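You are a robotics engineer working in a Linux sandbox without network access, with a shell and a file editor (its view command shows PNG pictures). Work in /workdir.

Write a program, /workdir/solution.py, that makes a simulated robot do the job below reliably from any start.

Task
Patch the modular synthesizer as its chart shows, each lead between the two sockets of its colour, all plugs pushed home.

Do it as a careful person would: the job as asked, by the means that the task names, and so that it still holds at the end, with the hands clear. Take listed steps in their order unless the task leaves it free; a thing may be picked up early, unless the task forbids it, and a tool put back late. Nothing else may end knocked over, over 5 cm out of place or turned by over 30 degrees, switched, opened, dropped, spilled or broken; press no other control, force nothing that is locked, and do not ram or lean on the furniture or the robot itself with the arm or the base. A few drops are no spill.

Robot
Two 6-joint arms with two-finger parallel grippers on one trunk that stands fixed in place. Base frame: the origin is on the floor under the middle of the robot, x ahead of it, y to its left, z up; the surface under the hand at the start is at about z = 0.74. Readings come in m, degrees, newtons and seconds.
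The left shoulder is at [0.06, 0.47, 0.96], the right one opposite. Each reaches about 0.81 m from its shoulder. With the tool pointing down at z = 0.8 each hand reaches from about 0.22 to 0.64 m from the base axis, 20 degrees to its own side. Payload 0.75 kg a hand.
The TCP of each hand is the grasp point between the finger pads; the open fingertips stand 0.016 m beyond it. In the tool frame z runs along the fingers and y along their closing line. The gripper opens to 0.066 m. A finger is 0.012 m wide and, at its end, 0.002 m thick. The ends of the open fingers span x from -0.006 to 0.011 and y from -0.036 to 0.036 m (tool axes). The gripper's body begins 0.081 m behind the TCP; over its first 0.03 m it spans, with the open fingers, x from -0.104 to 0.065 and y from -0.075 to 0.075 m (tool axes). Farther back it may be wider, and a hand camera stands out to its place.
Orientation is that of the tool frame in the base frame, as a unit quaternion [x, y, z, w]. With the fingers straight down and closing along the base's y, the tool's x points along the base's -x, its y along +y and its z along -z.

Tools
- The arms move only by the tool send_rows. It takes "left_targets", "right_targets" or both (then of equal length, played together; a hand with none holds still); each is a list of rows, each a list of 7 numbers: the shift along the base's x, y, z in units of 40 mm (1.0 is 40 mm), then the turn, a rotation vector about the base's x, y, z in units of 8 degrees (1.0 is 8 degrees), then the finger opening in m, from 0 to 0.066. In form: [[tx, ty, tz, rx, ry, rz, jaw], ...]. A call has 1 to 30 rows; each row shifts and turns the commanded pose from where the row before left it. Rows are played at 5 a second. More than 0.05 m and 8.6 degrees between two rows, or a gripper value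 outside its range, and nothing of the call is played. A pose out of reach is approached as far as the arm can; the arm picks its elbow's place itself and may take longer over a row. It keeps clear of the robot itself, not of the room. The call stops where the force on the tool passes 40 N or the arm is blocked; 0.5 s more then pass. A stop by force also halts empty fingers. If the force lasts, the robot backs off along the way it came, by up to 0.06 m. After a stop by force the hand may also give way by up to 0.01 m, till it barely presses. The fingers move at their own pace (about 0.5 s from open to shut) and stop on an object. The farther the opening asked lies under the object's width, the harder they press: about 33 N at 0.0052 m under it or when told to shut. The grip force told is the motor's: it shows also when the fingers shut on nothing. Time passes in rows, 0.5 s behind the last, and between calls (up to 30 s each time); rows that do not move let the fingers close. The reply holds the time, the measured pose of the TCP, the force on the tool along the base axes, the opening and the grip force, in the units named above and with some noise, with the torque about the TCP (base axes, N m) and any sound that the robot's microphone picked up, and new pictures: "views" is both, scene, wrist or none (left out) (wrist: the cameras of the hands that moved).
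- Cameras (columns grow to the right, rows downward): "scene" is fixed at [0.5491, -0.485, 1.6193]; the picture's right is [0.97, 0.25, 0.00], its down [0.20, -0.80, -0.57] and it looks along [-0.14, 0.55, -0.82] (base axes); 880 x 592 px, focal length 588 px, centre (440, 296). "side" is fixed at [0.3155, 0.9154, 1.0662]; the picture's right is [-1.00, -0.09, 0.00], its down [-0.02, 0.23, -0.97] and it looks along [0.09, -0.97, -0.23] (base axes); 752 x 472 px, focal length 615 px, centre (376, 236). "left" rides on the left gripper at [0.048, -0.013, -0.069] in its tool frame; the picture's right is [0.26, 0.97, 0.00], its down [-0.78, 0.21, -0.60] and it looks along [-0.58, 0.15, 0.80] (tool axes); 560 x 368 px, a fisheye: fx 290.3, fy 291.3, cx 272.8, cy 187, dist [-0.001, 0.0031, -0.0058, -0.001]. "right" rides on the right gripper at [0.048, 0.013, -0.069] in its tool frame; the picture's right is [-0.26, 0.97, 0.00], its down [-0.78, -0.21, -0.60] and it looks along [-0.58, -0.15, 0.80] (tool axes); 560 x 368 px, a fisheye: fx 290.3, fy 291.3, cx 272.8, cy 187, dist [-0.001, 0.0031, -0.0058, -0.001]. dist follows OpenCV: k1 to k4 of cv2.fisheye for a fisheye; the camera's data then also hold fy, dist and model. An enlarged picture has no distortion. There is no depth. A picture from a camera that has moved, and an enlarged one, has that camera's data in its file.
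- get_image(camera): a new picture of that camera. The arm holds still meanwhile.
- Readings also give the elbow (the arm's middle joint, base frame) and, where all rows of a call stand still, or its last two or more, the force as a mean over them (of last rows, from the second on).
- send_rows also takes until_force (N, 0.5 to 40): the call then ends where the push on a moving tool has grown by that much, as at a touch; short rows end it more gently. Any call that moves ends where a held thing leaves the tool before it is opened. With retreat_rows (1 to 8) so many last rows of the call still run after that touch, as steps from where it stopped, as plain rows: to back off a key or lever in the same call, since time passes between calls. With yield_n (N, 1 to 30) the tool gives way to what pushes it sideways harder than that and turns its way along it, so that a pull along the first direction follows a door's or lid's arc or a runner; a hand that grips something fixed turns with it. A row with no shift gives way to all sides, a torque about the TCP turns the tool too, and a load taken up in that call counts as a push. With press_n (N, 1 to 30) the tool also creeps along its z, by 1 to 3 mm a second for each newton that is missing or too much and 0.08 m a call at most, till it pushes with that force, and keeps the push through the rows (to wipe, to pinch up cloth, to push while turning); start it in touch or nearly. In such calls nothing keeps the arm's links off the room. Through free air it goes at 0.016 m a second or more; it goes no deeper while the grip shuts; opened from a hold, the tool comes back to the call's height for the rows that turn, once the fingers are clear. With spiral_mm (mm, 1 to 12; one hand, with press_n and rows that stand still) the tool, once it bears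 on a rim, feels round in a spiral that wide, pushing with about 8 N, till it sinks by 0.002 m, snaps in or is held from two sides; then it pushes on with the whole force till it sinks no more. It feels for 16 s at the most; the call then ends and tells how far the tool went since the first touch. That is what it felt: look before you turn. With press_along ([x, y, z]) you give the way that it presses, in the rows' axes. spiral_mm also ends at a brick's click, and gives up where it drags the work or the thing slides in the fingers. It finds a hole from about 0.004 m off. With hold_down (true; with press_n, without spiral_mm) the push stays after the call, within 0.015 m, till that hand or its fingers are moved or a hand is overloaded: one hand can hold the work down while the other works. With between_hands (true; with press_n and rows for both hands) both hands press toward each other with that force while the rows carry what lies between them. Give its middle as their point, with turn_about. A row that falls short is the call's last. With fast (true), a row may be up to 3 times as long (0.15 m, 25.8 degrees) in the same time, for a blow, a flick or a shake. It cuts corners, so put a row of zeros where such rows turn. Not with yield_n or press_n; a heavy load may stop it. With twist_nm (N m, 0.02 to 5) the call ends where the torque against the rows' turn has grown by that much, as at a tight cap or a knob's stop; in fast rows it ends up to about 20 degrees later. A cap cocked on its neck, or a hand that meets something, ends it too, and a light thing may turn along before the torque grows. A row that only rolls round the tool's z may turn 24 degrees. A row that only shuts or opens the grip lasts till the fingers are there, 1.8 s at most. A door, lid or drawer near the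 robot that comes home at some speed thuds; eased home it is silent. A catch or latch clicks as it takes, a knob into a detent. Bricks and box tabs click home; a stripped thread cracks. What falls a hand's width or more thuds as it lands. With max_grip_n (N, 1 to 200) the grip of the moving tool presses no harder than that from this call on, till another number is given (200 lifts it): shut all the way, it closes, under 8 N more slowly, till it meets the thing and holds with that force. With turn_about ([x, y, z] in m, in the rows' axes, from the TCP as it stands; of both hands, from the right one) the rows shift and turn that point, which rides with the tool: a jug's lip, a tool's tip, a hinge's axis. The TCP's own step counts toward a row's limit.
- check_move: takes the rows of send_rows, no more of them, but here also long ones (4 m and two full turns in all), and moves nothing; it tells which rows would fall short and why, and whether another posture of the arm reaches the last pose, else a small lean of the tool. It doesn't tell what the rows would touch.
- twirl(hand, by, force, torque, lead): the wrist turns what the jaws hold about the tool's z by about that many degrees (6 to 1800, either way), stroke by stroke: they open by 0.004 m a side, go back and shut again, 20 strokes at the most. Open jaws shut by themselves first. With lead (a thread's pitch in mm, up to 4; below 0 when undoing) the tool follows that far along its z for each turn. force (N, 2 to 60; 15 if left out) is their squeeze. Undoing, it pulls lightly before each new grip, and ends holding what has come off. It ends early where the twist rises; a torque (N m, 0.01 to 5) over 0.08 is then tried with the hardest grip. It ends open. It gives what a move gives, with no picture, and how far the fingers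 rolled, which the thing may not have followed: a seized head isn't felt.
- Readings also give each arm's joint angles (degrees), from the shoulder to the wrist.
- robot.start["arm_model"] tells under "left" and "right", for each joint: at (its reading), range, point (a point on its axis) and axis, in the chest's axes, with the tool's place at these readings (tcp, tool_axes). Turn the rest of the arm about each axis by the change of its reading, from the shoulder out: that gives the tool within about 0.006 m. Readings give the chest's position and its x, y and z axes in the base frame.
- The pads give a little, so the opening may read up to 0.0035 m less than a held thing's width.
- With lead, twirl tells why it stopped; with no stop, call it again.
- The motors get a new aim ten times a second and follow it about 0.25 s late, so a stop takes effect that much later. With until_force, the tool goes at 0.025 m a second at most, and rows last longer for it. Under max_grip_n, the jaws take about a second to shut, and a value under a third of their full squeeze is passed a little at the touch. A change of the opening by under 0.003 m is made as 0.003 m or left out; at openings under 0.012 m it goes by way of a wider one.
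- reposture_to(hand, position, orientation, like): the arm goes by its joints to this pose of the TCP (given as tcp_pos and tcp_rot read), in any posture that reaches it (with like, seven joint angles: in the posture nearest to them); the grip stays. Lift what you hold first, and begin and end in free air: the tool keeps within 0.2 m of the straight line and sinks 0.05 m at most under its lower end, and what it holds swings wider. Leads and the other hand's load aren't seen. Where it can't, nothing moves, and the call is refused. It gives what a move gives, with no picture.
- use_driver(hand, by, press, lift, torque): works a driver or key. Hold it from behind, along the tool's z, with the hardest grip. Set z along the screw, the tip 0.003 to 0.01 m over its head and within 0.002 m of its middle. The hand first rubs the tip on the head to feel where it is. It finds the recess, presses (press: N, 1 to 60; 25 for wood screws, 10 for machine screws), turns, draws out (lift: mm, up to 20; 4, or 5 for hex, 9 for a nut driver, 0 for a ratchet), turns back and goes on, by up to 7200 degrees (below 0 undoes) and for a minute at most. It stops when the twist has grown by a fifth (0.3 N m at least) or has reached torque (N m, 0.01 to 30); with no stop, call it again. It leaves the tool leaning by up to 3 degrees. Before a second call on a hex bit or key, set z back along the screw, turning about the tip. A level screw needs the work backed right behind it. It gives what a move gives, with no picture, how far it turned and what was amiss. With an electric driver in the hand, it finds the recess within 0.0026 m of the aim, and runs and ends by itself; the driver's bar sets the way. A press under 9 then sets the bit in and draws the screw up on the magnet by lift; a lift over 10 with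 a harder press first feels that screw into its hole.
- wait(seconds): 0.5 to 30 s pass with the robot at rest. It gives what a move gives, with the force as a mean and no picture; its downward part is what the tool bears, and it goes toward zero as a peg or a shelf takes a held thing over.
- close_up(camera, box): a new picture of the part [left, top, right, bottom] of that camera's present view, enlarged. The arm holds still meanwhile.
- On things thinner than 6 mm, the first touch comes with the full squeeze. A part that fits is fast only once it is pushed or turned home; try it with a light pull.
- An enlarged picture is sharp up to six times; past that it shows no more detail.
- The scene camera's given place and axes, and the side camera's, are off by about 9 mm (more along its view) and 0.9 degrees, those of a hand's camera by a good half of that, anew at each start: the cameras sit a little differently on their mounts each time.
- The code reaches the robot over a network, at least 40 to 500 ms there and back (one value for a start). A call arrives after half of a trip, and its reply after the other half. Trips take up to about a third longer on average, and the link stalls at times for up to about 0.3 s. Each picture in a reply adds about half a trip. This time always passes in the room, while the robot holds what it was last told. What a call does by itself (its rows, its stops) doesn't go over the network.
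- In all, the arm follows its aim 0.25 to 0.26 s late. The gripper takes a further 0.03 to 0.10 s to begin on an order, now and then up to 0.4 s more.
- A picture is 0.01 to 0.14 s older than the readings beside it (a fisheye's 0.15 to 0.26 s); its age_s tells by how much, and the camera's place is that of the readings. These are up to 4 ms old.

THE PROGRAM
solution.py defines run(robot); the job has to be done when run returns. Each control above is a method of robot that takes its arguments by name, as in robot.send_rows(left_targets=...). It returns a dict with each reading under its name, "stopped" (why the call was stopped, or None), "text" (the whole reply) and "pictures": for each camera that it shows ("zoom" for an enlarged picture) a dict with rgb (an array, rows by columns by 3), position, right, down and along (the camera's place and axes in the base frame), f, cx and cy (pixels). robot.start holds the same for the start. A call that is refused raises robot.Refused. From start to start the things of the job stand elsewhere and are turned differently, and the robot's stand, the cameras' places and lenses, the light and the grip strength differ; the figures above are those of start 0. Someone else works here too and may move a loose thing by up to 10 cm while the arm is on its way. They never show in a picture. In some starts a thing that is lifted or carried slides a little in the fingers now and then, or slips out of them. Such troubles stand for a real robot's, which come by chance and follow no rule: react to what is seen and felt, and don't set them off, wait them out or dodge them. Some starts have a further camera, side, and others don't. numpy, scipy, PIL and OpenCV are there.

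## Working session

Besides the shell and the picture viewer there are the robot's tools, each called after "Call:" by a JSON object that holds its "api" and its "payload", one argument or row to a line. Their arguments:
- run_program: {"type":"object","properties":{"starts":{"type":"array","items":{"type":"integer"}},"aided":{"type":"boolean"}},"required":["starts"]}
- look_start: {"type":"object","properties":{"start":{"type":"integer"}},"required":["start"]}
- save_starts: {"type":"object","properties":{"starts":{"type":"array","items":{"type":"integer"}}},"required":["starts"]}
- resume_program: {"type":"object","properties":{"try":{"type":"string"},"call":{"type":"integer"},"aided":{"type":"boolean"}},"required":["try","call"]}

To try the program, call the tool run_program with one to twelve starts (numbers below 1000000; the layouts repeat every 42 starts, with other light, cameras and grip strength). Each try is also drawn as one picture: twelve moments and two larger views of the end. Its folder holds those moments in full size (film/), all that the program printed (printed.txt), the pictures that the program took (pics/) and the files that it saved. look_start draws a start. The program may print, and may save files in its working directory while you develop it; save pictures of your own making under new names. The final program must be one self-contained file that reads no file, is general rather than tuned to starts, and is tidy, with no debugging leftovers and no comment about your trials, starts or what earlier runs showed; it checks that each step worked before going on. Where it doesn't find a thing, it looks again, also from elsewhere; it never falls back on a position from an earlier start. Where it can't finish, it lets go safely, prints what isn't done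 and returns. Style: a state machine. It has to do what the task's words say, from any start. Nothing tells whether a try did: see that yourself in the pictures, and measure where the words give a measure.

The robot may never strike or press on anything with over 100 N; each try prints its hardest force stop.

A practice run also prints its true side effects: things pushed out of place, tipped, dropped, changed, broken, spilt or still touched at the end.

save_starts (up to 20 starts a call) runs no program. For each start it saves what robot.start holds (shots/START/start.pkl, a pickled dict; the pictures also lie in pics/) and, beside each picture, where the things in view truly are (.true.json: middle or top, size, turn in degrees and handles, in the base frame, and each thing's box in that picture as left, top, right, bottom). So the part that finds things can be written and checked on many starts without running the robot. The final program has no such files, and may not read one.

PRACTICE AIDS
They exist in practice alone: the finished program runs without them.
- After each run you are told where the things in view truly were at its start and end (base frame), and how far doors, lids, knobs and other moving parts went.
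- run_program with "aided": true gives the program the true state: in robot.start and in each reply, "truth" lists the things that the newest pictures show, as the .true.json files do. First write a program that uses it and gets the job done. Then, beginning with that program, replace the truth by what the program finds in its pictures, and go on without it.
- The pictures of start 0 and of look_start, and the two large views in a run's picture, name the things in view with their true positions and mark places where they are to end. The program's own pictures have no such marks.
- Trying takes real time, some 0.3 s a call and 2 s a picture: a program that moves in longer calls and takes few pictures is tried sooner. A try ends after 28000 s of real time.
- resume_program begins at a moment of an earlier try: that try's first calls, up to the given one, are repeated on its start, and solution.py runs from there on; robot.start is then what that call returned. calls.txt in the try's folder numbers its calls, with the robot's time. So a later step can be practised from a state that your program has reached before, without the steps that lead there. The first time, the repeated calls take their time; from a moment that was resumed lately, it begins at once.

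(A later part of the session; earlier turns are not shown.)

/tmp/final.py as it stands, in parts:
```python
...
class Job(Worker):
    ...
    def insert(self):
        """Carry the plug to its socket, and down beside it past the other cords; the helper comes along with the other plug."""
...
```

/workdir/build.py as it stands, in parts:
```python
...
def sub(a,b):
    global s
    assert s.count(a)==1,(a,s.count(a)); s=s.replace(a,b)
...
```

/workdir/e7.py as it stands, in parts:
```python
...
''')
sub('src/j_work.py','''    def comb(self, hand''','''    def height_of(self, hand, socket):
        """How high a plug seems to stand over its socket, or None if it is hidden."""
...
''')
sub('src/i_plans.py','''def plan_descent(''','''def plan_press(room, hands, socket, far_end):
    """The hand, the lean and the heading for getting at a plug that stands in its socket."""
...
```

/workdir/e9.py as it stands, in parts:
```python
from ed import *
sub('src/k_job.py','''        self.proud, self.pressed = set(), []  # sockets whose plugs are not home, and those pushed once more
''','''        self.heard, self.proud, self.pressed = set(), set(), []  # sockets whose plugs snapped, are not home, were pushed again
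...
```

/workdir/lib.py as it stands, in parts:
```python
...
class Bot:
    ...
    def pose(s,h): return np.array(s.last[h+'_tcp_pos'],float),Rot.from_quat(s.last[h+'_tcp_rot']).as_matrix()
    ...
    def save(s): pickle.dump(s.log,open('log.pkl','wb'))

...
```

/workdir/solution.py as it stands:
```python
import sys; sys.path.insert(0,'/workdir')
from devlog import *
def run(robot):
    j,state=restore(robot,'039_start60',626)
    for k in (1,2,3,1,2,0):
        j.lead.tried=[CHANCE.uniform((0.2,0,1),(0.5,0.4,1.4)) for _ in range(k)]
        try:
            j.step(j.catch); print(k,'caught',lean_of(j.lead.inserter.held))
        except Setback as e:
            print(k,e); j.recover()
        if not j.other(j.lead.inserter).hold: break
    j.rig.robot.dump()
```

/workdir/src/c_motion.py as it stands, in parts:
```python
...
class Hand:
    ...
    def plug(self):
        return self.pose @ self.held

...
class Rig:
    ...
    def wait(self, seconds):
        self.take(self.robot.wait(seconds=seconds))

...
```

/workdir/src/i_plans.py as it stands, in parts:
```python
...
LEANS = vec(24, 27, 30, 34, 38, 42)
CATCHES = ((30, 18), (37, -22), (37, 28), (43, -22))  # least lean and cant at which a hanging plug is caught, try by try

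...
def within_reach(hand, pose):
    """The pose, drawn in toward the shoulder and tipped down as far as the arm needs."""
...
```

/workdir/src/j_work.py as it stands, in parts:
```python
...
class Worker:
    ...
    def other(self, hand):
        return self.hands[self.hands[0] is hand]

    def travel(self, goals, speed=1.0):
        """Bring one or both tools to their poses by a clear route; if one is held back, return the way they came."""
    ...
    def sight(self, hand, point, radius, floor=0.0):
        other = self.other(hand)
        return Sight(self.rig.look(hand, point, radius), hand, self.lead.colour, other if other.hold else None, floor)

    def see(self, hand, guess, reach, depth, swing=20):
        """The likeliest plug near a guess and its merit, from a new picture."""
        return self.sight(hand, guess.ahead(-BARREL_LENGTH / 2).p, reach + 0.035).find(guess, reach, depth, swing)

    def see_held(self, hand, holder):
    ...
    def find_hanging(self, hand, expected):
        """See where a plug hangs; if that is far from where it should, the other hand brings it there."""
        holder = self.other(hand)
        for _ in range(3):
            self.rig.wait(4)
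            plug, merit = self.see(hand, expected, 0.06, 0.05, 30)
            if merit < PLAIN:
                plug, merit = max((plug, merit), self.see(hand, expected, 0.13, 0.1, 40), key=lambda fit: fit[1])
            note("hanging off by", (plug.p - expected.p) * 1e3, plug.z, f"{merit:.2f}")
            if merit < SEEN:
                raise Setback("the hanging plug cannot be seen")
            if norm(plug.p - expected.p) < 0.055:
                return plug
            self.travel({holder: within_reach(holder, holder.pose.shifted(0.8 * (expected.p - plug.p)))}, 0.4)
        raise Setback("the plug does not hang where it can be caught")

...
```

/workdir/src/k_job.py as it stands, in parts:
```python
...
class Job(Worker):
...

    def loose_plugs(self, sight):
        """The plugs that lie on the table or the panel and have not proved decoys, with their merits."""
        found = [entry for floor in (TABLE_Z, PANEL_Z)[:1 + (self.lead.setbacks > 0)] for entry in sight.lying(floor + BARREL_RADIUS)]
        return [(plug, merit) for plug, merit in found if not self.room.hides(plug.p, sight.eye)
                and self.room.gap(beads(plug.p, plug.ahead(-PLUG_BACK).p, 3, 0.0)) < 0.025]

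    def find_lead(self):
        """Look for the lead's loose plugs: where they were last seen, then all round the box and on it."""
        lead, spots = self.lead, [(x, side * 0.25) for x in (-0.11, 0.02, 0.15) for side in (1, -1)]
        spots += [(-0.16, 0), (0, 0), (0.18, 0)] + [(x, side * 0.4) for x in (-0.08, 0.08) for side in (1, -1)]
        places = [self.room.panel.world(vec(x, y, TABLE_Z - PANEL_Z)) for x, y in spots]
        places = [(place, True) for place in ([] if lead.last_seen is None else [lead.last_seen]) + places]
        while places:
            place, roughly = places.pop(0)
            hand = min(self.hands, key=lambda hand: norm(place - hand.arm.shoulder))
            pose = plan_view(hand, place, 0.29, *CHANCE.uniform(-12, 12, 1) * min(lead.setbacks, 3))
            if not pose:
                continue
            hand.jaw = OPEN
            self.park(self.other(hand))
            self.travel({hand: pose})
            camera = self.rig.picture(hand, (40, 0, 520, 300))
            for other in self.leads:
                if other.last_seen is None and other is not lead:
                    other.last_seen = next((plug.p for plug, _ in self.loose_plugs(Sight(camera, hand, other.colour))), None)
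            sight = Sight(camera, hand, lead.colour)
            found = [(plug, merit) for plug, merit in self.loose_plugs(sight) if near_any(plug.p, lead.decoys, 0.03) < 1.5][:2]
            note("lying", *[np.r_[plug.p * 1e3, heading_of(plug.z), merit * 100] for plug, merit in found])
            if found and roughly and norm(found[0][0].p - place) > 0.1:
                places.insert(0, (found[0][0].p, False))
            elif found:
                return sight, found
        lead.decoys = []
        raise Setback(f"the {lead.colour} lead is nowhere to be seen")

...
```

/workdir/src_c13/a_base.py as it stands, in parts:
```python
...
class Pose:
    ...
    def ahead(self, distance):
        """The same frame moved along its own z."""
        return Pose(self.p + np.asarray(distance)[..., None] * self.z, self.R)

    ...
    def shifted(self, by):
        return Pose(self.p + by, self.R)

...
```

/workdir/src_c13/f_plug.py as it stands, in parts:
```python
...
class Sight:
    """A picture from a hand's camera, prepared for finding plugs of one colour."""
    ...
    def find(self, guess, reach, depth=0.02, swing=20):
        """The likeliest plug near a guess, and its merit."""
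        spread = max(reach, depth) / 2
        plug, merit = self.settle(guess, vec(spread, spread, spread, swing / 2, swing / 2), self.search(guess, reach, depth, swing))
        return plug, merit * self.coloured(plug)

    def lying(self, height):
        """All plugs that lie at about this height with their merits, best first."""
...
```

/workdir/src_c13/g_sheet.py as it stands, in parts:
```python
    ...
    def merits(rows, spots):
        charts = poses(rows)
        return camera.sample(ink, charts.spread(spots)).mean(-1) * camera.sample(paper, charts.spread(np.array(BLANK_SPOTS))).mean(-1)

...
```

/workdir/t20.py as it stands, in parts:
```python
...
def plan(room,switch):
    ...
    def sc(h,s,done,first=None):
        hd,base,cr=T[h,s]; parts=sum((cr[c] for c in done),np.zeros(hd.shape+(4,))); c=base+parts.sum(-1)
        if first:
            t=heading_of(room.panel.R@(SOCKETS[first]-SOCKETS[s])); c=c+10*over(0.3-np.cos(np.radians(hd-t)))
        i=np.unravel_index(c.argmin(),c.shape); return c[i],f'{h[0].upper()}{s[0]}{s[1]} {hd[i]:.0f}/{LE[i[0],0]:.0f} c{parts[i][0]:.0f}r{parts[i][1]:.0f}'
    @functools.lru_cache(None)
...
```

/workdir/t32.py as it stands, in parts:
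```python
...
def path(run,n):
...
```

```bash
cd /workdir && python3 -c "
from PIL import Image
ims=[Image.open(f).convert('RGB') for f in ['runs/043_start60/film/00_1140s.png','runs/043_start60/film/02_1203s.png','runs/043_start60/pk/222a.jpg']]
print([i.size for i in ims])
W=max(i.width for i in ims); 
m=Image.new('RGB',(W*2,ims[0].height+ims[2].height))
m.paste(ims[0],(0,0)); m.paste(ims[1],(W,0)); m.paste(ims[2],(0,ims[0].height))
m.save('v/m.png')"; cat src/f_plug.py
```

```text
[(640, 400), (640, 400), (880, 592)]
# A plug's frame has its origin at the front of the barrel and its z toward the tip of the pin.
PIN_LENGTH, PIN_RADIUS, TIP_RADIUS = 0.030, 0.00315, 0.00175
BARREL_LENGTH, BARREL_RADIUS = 0.030, 0.007
CONE_LENGTH, CONE_RADII, CORD_RADIUS = 0.010, (0.0045, 0.003), 0.0022
PLUG_BACK = BARREL_LENGTH + CONE_LENGTH
MAP_STEP, STENCIL_HALF = 0.001, 46
PLAIN, SEEN, GLIMPSED, FAINT = 0.6, 0.45, 0.3, 0.08  # merits from which a fit is believed: at once, anywhere, near a guess, in a socket

TABLE_RGB = vec(118, 140, 112)
PALETTE = {"red": (190, 50, 40), "orange": (225, 120, 35), "yellow": (216, 190, 60), "pink": (230, 140, 165),
           "purple": (119, 70, 146), "blue": (52, 93, 160), "white": (234, 224, 203)}


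def chroma(rgb):
    """Colour as a complex number: its angle is the hue, its size the saturation."""
    r, g, b = np.moveaxis(np.asarray(rgb, np.float32), -1, 0)
    return ((r - g) + 1j * ((r + g) / 2 - b)) / (r + g + b + 12)


def likeness(rgb, colour):
    """From 0 to 1, how much each white-balanced pixel looks like the plastic of that colour."""
    seen, wanted, light = chroma(rgb), chroma(PALETTE[colour]), rgb.max(-1)
    if colour == "white":
        return (ramp(np.abs(seen - wanted), 0.065, 0.03) * ramp(light, 40, 110)).astype(np.float32)
    ratio = seen / wanted
    hue = ramp(np.abs(np.angle(ratio, deg=True)), *((19, 9) if colour in ("red", "orange", "yellow") else (36, 20)))
    saturation = ramp(np.abs(ratio), 0.3, 0.6) * ramp(np.abs(ratio), 2.5, 1.9)
    return (hue * saturation * ramp(light, 18, 45)).astype(np.float32)


def plug_pose(origin, axis, across=(0.6, 0.8, 0.01)):
    """A plug's frame with its y as near to `across` as the axis allows."""
    x = unit(np.cross(across, axis))
    return Pose(origin, np.c_[x, np.cross(unit(axis), x), unit(axis)])


def outline_table():
    """Where a plug can show edges: rows of place along it, radius, taper, and angle round it or side of a flank."""
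    taper = (CONE_RADII[0] - CONE_RADII[1]) / CONE_LENGTH
    flanks = [(s, PIN_RADIUS, 0) for s in np.linspace(0.002, PIN_LENGTH - 0.003, 10)]
    flanks += [(-s, BARREL_RADIUS, 0) for s in np.linspace(0.001, BARREL_LENGTH - 0.002, 13)]
    flanks += [(-BARREL_LENGTH - s, CONE_RADII[0] - taper * s, taper) for s in np.linspace(0.002, CONE_LENGTH - 0.001, 4)]
    rims = [(s, radius, 0, math.tau * (k + 0.5) / count) for s, radius, count in
            ((PIN_LENGTH, TIP_RADIUS, 8), (0, BARREL_RADIUS, 22), (0.0004 - BARREL_LENGTH, BARREL_RADIUS - 0.0003, 22)) for k in range(count)]
    table = np.array([(*flank, side) for flank in flanks for side in (1, -1)] + rims)
    return *table.T, np.arange(len(table)) < 2 * len(flanks)


OUTLINE = outline_table()


def plug_outline(plugs, eye):
    """Points on the edges of plugs as seen from the eye, the edges' directions, and which points the plug does not hide."""
    s, radius, taper, angle, flank = OUTLINE
    height = ((eye - plugs.p) * plugs.z).sum(-1, keepdims=True)
    facing = eye - plugs.p - height * plugs.z
    distance = length(facing)[..., None]
    axes = np.stack([facing / distance, np.cross(plugs.z, facing / distance), plugs.z], -2)
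    angle = np.where(flank, angle * np.arccos(np.clip((radius + taper * (height - s)) / distance, -0.9, 0.9)), angle)
    cos, sin = np.cos(angle), np.sin(angle)
    x, y = radius * cos, radius * sin
    tangents = np.stack([np.where(flank, taper * cos, -sin), np.where(flank, taper * sin, cos), flank + 0 * x], -1)
    nearest = (x * (x - distance) + y * y) / ((x - distance) ** 2 + y * y)
    shown = np.ones(x.shape, bool)
    for ends, girth in (((0, PIN_LENGTH - 0.002), PIN_RADIUS), ((0.001 - BARREL_LENGTH, 0), BARREL_RADIUS),
                        ((-PLUG_BACK - 0.01, -BARREL_LENGTH), CONE_RADII[1]), ((0, PIN_LENGTH), TIP_RADIUS)):
        enter, leave = np.sort([np.clip((end - s) / (height - s + 1e-9), 0, 1) for end in ends], axis=0)
        t = np.clip(nearest, enter, leave)
        shown &= (leave - enter < 1e-4) | (np.hypot(x + t * (distance - x), y - t * y) > girth - 0.00005)
    return plugs.p[..., None, :] + np.stack([x, y, s + 0 * x], -1) @ axes, tangents @ axes, shown


def plug_stencil(plug, eye, plane):
    """How a plug shows on a map of that plane: its colour (sum 1) against its surroundings (sum -1), and its edges' directions."""
    def cells(points):
        start, ends = plane.local(eye), plane.local(points)
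        return (start + (ends - start) * start[2] / (start[2] - ends[..., 2:]))[..., :2] / MAP_STEP + STENCIL_HALF

    def shape(*rims):
        corners = cells(plug.world([radius * compass(angle) + s * UP for s, radius in rims for angle in range(0, 360, 30)]))
        hull = cv2.convexHull(np.round(8 * corners[:, ::-1]).astype(np.int32))
        return cv2.fillConvexPoly(np.zeros((2 * STENCIL_HALF + 1,) * 2, np.float32), hull, 1, shift=3)

    barrel = shape((0, BARREL_RADIUS - 0.001), (-BARREL_LENGTH, BARREL_RADIUS - 0.001))
    cord = shape((-BARREL_LENGTH, CONE_RADII[0]), (-PLUG_BACK - 0.006, CORD_RADIUS))
    rest = 1 - cv2.dilate(np.maximum(barrel, cord), np.ones((3, 3)))
    around = shape((0.004, BARREL_RADIUS + 0.004), (-PLUG_BACK, BARREL_RADIUS + 0.003)) * rest
    pin = shape((0, PIN_RADIUS - 0.001), (PIN_LENGTH, PIN_RADIUS - 0.001)) * rest
    colour = sum(weight * mask / (mask.sum() + 1) for weight, mask in ((0.8, barrel), (0.2, cord), (-0.65, around), (-0.35, pin)))
    points, tangents, shown = plug_outline(plug, eye)
    places, along = cells(points[shown]), cells(points[shown] + 1e-4 * tangents[shown]) - cells(points[shown])
    edges = np.zeros(colour.shape, np.complex64)
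    np.add.at(edges, tuple(np.clip(np.round(places).astype(int), 0, 2 * STENCIL_HALF).T), -(unit(along) @ (1, 1j)) ** 2 / 65)
    return np.dstack([colour, edges.real, edges.imag]).astype(np.float32)


class Sight:
    """A picture from a hand's camera, prepared for finding plugs of one colour."""

    def __init__(self, camera, hand, colour, other=None, floor=0.0):
        self.camera, self.hand, self.other, self.floor, self.eye = camera, hand, other, floor, camera.pose.p
        self.colour, self.rgb = colour, cv2.GaussianBlur(camera.rgb.astype(np.float32) * hand.gains, (0, 0), 0.8)
        self.like = likeness(self.rgb, colour)
        self.edges = Edges(camera)

    def visible(self, points):
        shown = self.camera.sees(points) & (points[..., 2] > self.floor) & ~behind_fingers(self.hand, self.eye, points)
        return shown & ~behind_fingers(self.other, self.eye, points, 0.002) if self.other else shown

    def evidence(self, points):
        """Above zero where the colour shows, below where it does not, zero where the view is blocked."""
        return ((self.camera.sample(self.like, points) - 0.4) * self.visible(points)).astype(np.float32)

    def clutter(self, points, ignored=None):
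        """From 0 to 1, how much leads of other colours show at the points."""
        rgb = self.camera.sample(self.rgb, points)
        return np.max([likeness(rgb, colour) for colour in PALETTE if colour not in (self.colour, ignored)], axis=0)

    def map_of(self, plane, reach):
        """The points of a plane within reach of its origin, and the colour and edge directions there and a stencil beyond."""
        points = plane_points(plane, *[reach + STENCIL_HALF * MAP_STEP] * 2, MAP_STEP)
        uv, shown = self.camera.project(points), self.visible(points)
        blur = 0.5 * MAP_STEP * self.camera.focal[0] / norm(plane.p - self.eye)
        image = pixels_at(cv2.GaussianBlur(np.sqrt(self.rgb + 6), (0, 0), blur), uv)
        squares = (((cv2.Sobel(image, -1, 0, 1) + 1j * cv2.Sobel(image, -1, 1, 0)) / 8) ** 2).mean(2)
        edges = squares / (np.abs(squares) + 0.03) * cv2.erode(shown.astype(np.uint8), np.ones((3, 3)))
        layers = np.dstack([(pixels_at(self.like, uv) - 0.4) * shown, edges.real, edges.imag]).astype(np.float32)
        return points[STENCIL_HALF:-STENCIL_HALF, STENCIL_HALF:-STENCIL_HALF], layers

    def search(self, guess, reach, depth, swing):
        """Rough poses of plugs near a guess, best first: `reach` across the view, `depth` along it, `swing` in degrees."""
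        middle = guess.ahead(-BARREL_LENGTH / 2).p
        plane, found = plug_pose(middle, middle - self.eye, guess.z), []
        angles = np.linspace(-swing, swing, 1 + 2 * math.ceil(swing / 5))
        plugs = [Pose(middle, turn(math.radians(angle) * plane.z) @ guess.R).ahead(BARREL_LENGTH / 2) for angle in angles]
        stencils = [plug_stencil(plug, self.eye, plane) for plug in plugs]
        span = math.log(1 + depth / norm(middle - self.eye))
        for scale in np.linspace(-span, span, 1 + 2 * math.ceil(span / 0.11)):
            layer = Pose(self.eye + math.exp(scale) * (middle - self.eye), plane.R)
            points, layers = self.map_of(layer, reach)
            stray = 0.1 * np.sum((points - layer.p) ** 2, -1) / reach ** 2 + 0.04 * (scale / span) ** 2
            for angle, plug, stencil in zip(angles, plugs, stencils):
                merit = cv2.matchTemplate(layers, stencil, cv2.TM_CCORR) - stray - 0.04 * (angle / swing) ** 2
                spot = points[np.unravel_index(merit.argmax(), merit.shape)]
                found.append((merit.max(), Pose(spot, turn_onto(plane.z, unit(spot - self.eye)) @ plug.R).ahead(BARREL_LENGTH / 2)))
        poses = []
        for _, plug in sorted(found, key=lambda entry: -entry[0]):
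            if len(poses) < 10 and sum(norm(np.cross(plug.p - other.p, unit(other.p - self.eye))) < 0.008 for other in poses) < 4:
                poses.append(plug)
        return poses

    def settle(self, guess, sigma, starts=()):
        """The plug whose outline lies best on the picture's edges, and its merit from about 0 to 1.

        `sigma` tells how far it may be from the guess: along the plug's x, y, z, and in degrees about its x and y.
        """
        sigma, middle = np.r_[sigma[:3], np.radians(sigma[3:]), 1e-3], guess.ahead(-BARREL_LENGTH / 2)
        seeds = [np.r_[middle.local(start.ahead(-BARREL_LENGTH / 2).p), rotvec_of(turn_onto(UP, start.z @ guess.R))]
                 for start in starts or [guess]]
        scatter = np.minimum(sigma, vec(0.002, 0.002, 0.002, 0.2, 0.2, 0) if starts else sigma)
        steps = np.vstack([seeds, np.resize(seeds, (40, 6)) + CHANCE.normal(size=(40, 6)) * scatter])
        pixels_per_metre = self.camera.focal[0] / norm(middle.p - self.eye)
        for reach, keep in ((0.0025, 60), (0.0015, 16), (0.001, 8), (0.0006, 5), (0.0005, 1)):
            plugs = nudged(guess, steps, middle.p)
            points, tangents, shown = plug_outline(plugs, self.eye)
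            shown &= self.visible(points)
            step, support = self.edges.pull(guess.R, points, tangents, shown, plugs.ahead(-BARREL_LENGTH / 2).p,
                                            np.diag(sigma ** -2), steps, max(3, round(reach * pixels_per_metre)))
            merits = (support - 0.2 * shown).sum(1) / 60 + 0.5 * self.colouring(plugs)
            steps = steps + step
            order = np.argsort(0.01 * ((steps / sigma) ** 2).sum(1) - merits)[:keep]
            steps, merit = steps[order], float(merits[order[0]])
        return nudged(guess, steps[0], middle.p), merit

    def colouring(self, plugs):
        """How well the colour fills the barrels of plugs, and stops beside them and at their pins; from about 0 to 1."""
        across = unit(np.cross(plugs.z, plugs.p - self.eye))
        inside = [(s, side) for s in np.linspace(-0.027, -0.003, 5) for side in (-0.0045, 0, 0.0045)]
        beside = [(s, side) for s in (-0.024, -0.015, -0.006) for side in (-0.0095, 0.0095)]
        pin = [(s, side) for s in (0.008, 0.015, 0.022) for side in (-0.0015, 0.0015)]
        return sum(weight * self.evidence(plugs.p[..., None, :] + np.array(spots) @ np.stack([plugs.z, across], -2)).mean(-1)
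                   for weight, spots in ((1, inside), (-0.6, beside), (-0.4, pin)))

    def coloured(self, plug):
        """Whether a plug has the colour sought; a white one in the shade has none."""
        shaded = self.colour == "white" and self.clutter(plug.ahead(np.linspace(-0.027, -0.003, 6)).p).mean() < 0.2
        return shaded or self.colouring(plug) > 0.05

    def cord_behind(self, plug):
        """From -1 to 1, how much more the colour shows behind a plug than beyond the tip of its pin."""
        behind, beyond = (self.evidence(plug.ahead(np.linspace(*span, 6)).p).mean() for span in ((-0.06, -0.04), (0.034, 0.046)))
        return behind - beyond

    def find(self, guess, reach, depth=0.02, swing=20):
        """The likeliest plug near a guess, and its merit."""
        spread = max(reach, depth) / 2
        plug, merit = self.settle(guess, vec(spread, spread, spread, swing / 2, swing / 2), self.search(guess, reach, depth, swing))
        return plug, merit * self.coloured(plug)

    def lying(self, height):
        """All plugs that lie at about this height with their merits, best first."""
        plane, found = Pose(self.eye + self.camera.pose.z * (height - self.eye[2]) / self.camera.pose.z[2], np.eye(3)), []
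        points, layers = self.map_of(plane, 0.24)
        points, layers = points[::2, ::2], cv2.pyrDown(layers)
        plugs = [plug_pose(plane.p, compass(angle), compass(angle + 90)).ahead(BARREL_LENGTH / 2) for angle in range(0, 360, 8)]
        merits = np.array([cv2.matchTemplate(layers, 4 * cv2.pyrDown(plug_stencil(plug, plane.p + UP, plane)), cv2.TM_CCORR)
                           for plug in plugs])
        best = merits.max(0)
        tops = np.argwhere((best > 0.45) & (best == cv2.dilate(best, np.ones((9, 9)))))
        for i, j in sorted(tops, key=lambda top: -best[tuple(top)])[:6]:
            axis = plugs[merits[:, i, j].argmax()].z
            roughs = [plug_pose(points[i, j], way * axis, np.cross(UP, axis)).ahead(BARREL_LENGTH / 2) for way in (1, -1)]
            plug, merit = max((self.settle(rough, vec(0.004, 0.004, 0.004, 10, 4), [rough]) for rough in roughs),
                              key=lambda fit: fit[1] + 0.3 * self.cord_behind(fit[0]))
            if merit > SEEN and self.coloured(plug) and all(norm(plug.p - other.p) > 0.012 for other, _ in found):
                found.append((plug, merit))
        return sorted(found, key=lambda entry: -entry[1])


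def white_balance(rgb):
    """Gains that give the green table top, which fills much of the picture, its known colour."""
    pixels = rgb[::4, ::4].reshape(-1, 3).astype(np.float32)
    table = pixels[(np.abs(chroma(pixels) - chroma(TABLE_RGB)) < 0.06) & (pixels[:, 1] > 70)]
    return (TABLE_RGB / np.median(table, axis=0) if len(table) > 500 else np.ones(3)).astype(np.float32)
```

View /workdir/v/m.png

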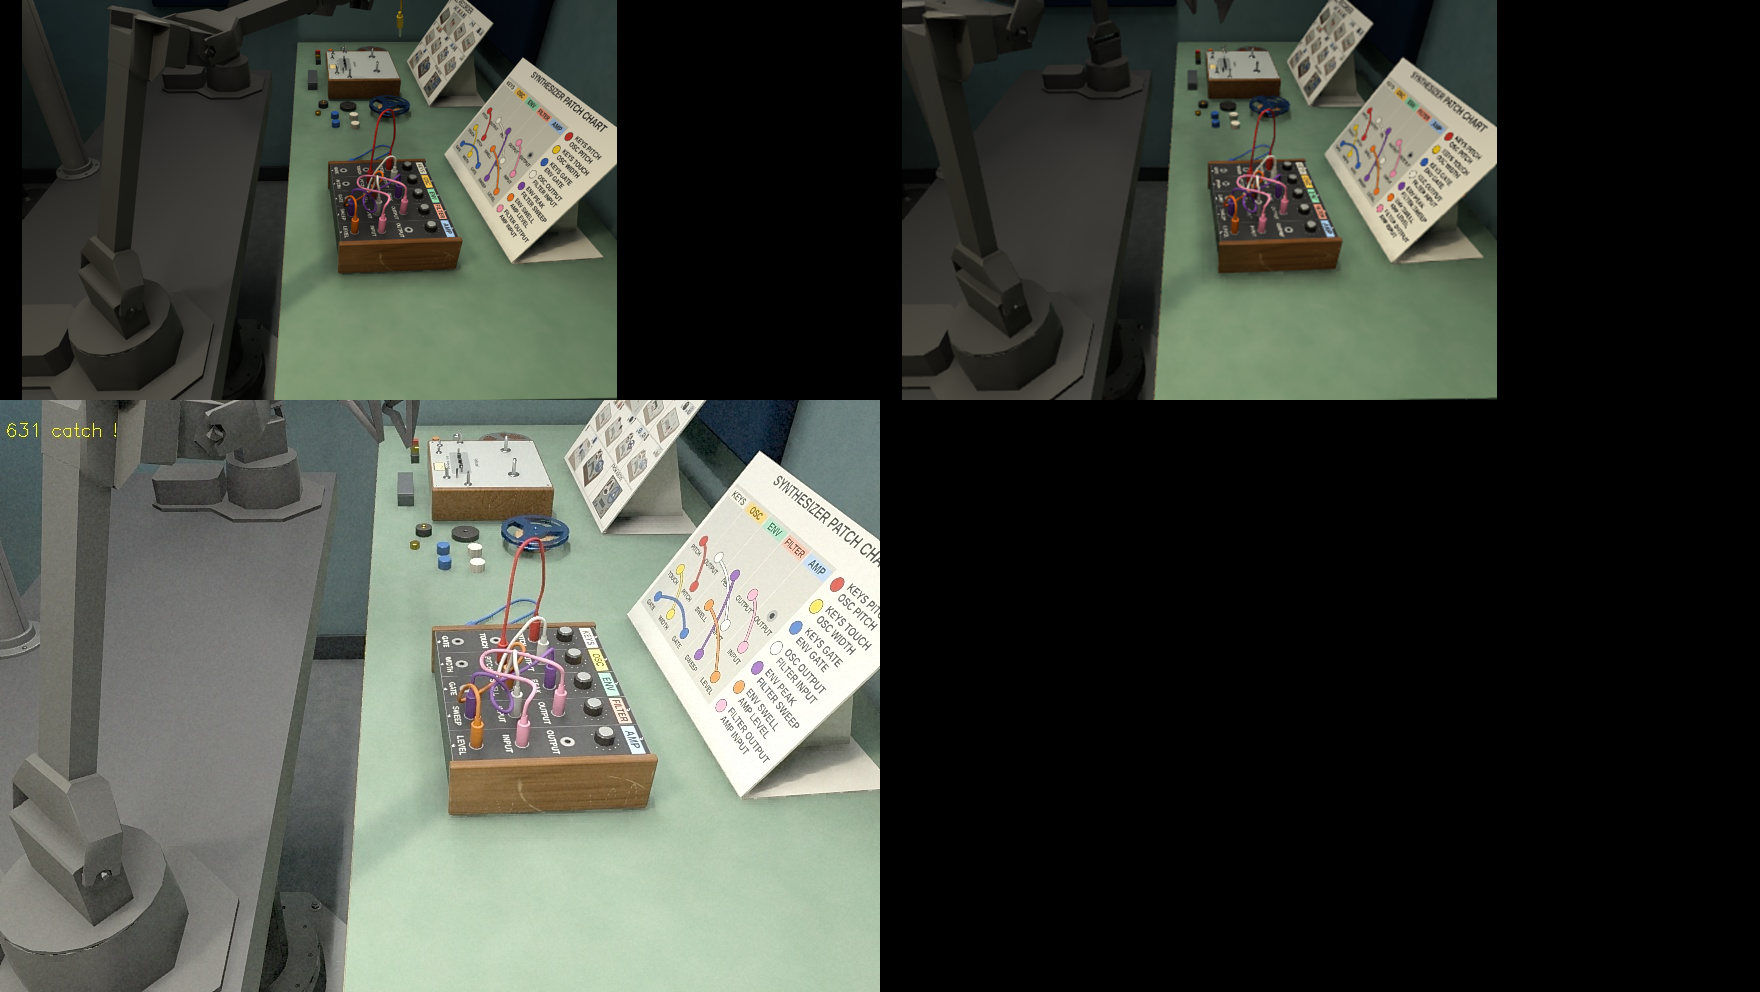

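```bash
cd /workdir && python3 - <<'E'
from ed import *
f='src/j_work.py'
sub(f,'''        return self.sight(hand, guess.ahead(-BARREL_LENGTH / 2).p, reach + 0.035).find(guess, reach, depth, swing)
''','''        sight = self.sight(hand, guess.ahead(-BARREL_LENGTH / 2).p, reach + 0.035, guess.p[2] - 0.08)
        return sight.find(guess, reach, depth, swing)
''')
sub(f,'''        for _ in range(3):
            self.rig.wait(4)
''','''        for first in (True, False):
            self.rig.wait(4)
''')
sub(f,'''            self.travel({holder: within_reach(holder, holder.pose.shifted(0.8 * (expected.p - plug.p)))}, 0.4)
''','''            if first:
                self.travel({holder: within_reach(holder, holder.pose.shifted(np.clip(expected.p - plug.p, -0.09, 0.09) * 0.8))}, 0.4)
''')
sub('src/i_plans.py','((30, 18), (37, -22), (37, 28), (43, -22))','((30, 18), (30, -22), (37, 28), (41, -22))')
f='src/k_job.py'
sub(f,'''    def loose_plugs(self, sight):
        """The plugs that lie on the table or the panel and have not proved decoys, with their merits."""
        found = [entry for floor in (TABLE_Z, PANEL_Z)[:1 + (self.lead.setbacks > 0)] for entry in sight.lying(floor + BARREL_RADIUS)]
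''','''    def loose_plugs(self, sight, lead):
        """A lead's plugs with their merits: on the table, or on the panel if it may have come to lie there."""
        floors = (TABLE_Z, PANEL_Z) if lead.lifted or lead.misses > 3 else (TABLE_Z,)
        found = [entry for floor in floors for entry in sight.lying(floor + BARREL_RADIUS)]
''')
sub(f,'self.loose_plugs(Sight(camera, hand, other.colour))','self.loose_plugs(Sight(camera, hand, other.colour), other)')
sub(f,'self.loose_plugs(sight) if','self.loose_plugs(sight, lead) if')
E
grep -n "def see\b" -A5 src/j_work.py; cat devlog.py | head -150; cat build.py
```

```text
56:    def see(self, hand, guess, reach, depth, swing=20):
57-        """The likeliest plug near a guess and its merit, from a new picture."""
58-        sight = self.sight(hand, guess.ahead(-BARREL_LENGTH / 2).p, reach + 0.035, guess.p[2] - 0.08)
59-        return sight.find(guess, reach, depth, swing)
60-
61-    def see_held(self, hand, holder):
"dev only: logs every plug fit with an overlay"
import dev, os, copy
from dbg import *
LOG=[]; N=[0]; T0=time.time()
def snapshot(s):
    h=s.hand; return dict(cam=copy.copy(s.camera),hand=NS(name=h.name,pose=h.pose,width=h.width,gains=h.gains,hold=h.hold))
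_init=Sight.__init__
def init(s,camera,hand,colour,other=None,floor=0.0):
    _init(s,camera,hand,colour,other,floor); N[0]+=1; s.n=N[0]; s.depth=0; s.im=bright(camera.rgb[:,:,::-1]).copy(); s.colour=colour
    os.makedirs('ov',exist_ok=True); s.rec=snapshot(s)|dict(colour=colour,calls=[],n=s.n,floor=floor,other=other and NS(pose=other.pose,width=other.width)); flush(s)
def flush(s):
    cv2.imwrite(f'ov/{s.n:03d}.jpg',s.im); pickle.dump(s.rec,open(f'ov/{s.n:03d}.pkl','wb'))
Sight.__init__=init
def wrap(name):
    f=getattr(Sight,name)
    def g(s,*a,**k):
        s.depth+=1
        try: r=f(s,*a,**k)
        finally: s.depth-=1
        if s.depth==0:
            s.rec['calls'].append((name,a,k,r))
            if a and isinstance(a[0],Pose): draw_plug(s.im,s.camera,a[0],(255,120,0))
            for p,m in (r if isinstance(r,list) else [r]): draw_plug(s.im,s.camera,p,(0,255,255) if m>0.3 else (0,0,255))
            cv2.putText(s.im,f'{s.hand.name} {name} '+('' if isinstance(r,list) else f'{r[1]:.2f}'),(5,16+20*len(s.rec['calls'])),0,0.6,(0,255,255),1); flush(s)
        return r
    setattr(Sight,name,g)
for n in('find','settle','lying'): wrap(n)
def peek(s,tag,cams=('scene','side')):
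    N[0]+=1; r=s.rig.robot; ims=[]
    for c,box in(('scene',[180,40,740,560]),('side',[130,0,620,440])):
        if c in r.start['pictures'] and c in cams: ims.append(bright(r.close_up(camera=c,box=box)['pictures']['zoom']['rgb'][:,:,::-1],0.6))
    for k,im in enumerate(ims):
        im=im.copy(); cv2.putText(im,tag,(5,36),0,0.6,(0,255,255),1); os.makedirs('pk',exist_ok=True); cv2.imwrite(f'pk/{N[0]:03d}{"ab"[k]}.jpg',im)
Job.peek=peek

import atexit,glob
class Tap:
    "counts and logs the calls"
    def __init__(s,robot,n=0): s._r=robot; s.n=n; s.start=robot.start; s.Refused=robot.Refused; s.log=[]; atexit.register(s.dump)
    def dump(s): pickle.dump(s.log,open('log.pkl','wb'))
    def __getattr__(s,name):
        f=getattr(s._r,name)
        def g(**k):
            r=f(**k); s.n+=1; s.log.append((s.n,name,k,{a:b for a,b in r.items() if a!='pictures'})); return r
        return g

def checkpoint(j,tag=''):
    r=j.rig.robot; j.rig.robot=None; os.makedirs('cp',exist_ok=True)
    pickle.dump((j,N[0],'side' in r.start['pictures'],tag,CHANCE.bit_generator.state),open(f'cp/{r.n}.pkl','wb')); j.rig.robot=r
def restore(robot,run,n):
    j,N[0],side,tag,CHANCE.bit_generator.state=pickle.load(open(sorted(glob.glob(f'/workdir/runs/{run}*/cp/{n}.pkl'))[-1],'rb'))
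    j.rig.robot=Tap(robot,n); j.rig.robot.start=dict(pictures={'scene':0}|({'side':0} if side else {})); CUR[:]=[j]
    j.proud=set(j.proud); j.heard=getattr(j,'heard',set(j.room.seated)); j.pressed=getattr(j,'pressed',[]); j.unchecked=getattr(j,'unchecked',False)
    return j,getattr(j,OPT.get('state') or tag)
CUR=[]; OPT=dict(peek=(),stop=None)
def fmt(v):
    if isinstance(v,np.ndarray): return '['+' '.join(f'{a:.0f}' if abs(a)>=100 else f'{a:.2f}' if np.abs(v).max()<=1.3 else f'{a:.1f}' for a in v.ravel())+']'
    return f'{v:.1f}' if isinstance(v,(float,np.floating)) else str(v)
def log(line):
    with open('notes.txt','a') as f: f.write(line+'\n')
def note(*a): log(f'   {N[0]:3d} '+' '.join(map(fmt,a)))
dev.note=note
dev.keep=lambda name,obj: pickle.dump(obj,open(name+'.pkl','wb'))
def step(j,state):
    name=state.__name__; r=j.rig.robot
    if name not in('decide','choose_lead'):
        checkpoint(j,name); log(f'{r.n} {name} {j.lead.colour if j.lead else ""} t={max([l[3].get("clock",0) for l in r.log[-4:]],default=0):.0f} real={time.time()-T0:.0f}')
    if OPT['stop'] and OPT['stop'](j,name): return None
    try: nxt=state()
    except Setback as e:
        log(f'!! {r.n} {name}: {e}'); peek(j,f'{r.n} {name} !'); r.dump(); raise
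    if name in OPT['peek']: peek(j,f'{r.n} {name}')
    return nxt
Job.step=step
dev.DEV_CHART=[('purple',((2,0),(3,2))),('red',((0,0),(1,1))),('yellow',((0,1),(1,2))),('blue',((0,2),(2,2))),('white',((1,0),(3,1))),('orange',((2,1),(4,2))),('pink',((3,0),(4,1)))]
dev.JOB_PATIENCE=14
def main(robot,resume=None,**opt):
    OPT.update(opt)
    if resume: j,state=restore(robot,*resume)
    else: j,state=Job(Tap(robot)),None
    try: j.run(state)
    finally:
        j.rig.robot.dump(); print('seated',len(j.room.seated),'setbacks',j.setbacks)
Lead.lifted=False; Lead.misses=0
"""Concatenate src/ into the final program: python3 build.py [out]"""
import glob,re,sys,ast
HEAD='''"""Patch the modular synthesizer as its chart shows.

The hands' cameras find the panel and read the chart. For each lead, one hand lifts it by the pin of a plug; the other
catches the hanging plug by its barrel, guides it into its socket by sight and pushes till it snaps home, then takes
the second plug from the first hand and does the same. The state machine is the class Job, at the end of the file.

Lengths are in metres, forces in newtons; angles are in degrees, but for joint angles and rotation vectors.
"""
'''
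TITLES={'b':'Kinematics','c':'Motion','e':'Fingers and edges in pictures','f':'Plugs in pictures','g_panel':'The panel in pictures',
        'g_sheet':'The chart in pictures','h':'Clearance and routes','i':'Plans','j':'Skills','k':'The state machine'}
parts=[]
for f in sorted(glob.glob('/workdir/src/[a-y]_*.py')):
    name=f.split('/')[-1][:-3]; s=open(f).read().strip('\n')
    s='\n'.join(l for l in s.split('\n') if not re.match(r'\s*note\(',l))
    t=TITLES.get(name) or TITLES.get(name[0])
    parts.append((f'# {"-"*4} {t} {"-"*(110-len(t))}\n\n' if t else '')+s)
s=HEAD+'\n\n\n'.join(parts)+'\n\n\ndef run(robot):\n    Job(robot).run()\n'
def sub(a,b):
    global s
    assert s.count(a)==1,(a,s.count(a)); s=s.replace(a,b)
sub('''    def step(self, state):
        return state()

''','')
sub('state = self.step(state)','state = state()')
sub('''    def run(self, state=None):
        state = state or self.calibrate
''','''    def run(self):
        state = self.calibrate
''')
ast.parse(s); assert 'note(' not in s.replace('note_slack(','')
open(sys.argv[1] if len(sys.argv)>1 else '/workdir/solution.py','w').write(s)
print(len(s.split('\n')),'lines, longest',max(map(len,s.split('\n'))))
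```

```bash
cd /workdir && cp stub.py solution.py && cat solution.py && python3 build.py /tmp/final.py && python3 -c "
import ast,sys
sys.path.insert(0,'/tmp'); import final; print('ok')" && python3 -m pyflakes /tmp/final.py 2>&1 | head
```

```text
import sys; sys.path.insert(0,'/workdir')
from devlog import *
def run(robot): main(robot,peek=('push_home',),stop=lambda j,n:j.setbacks>11)
2141 lines, longest 149
ok
python3.13: No module named pyflakes
```

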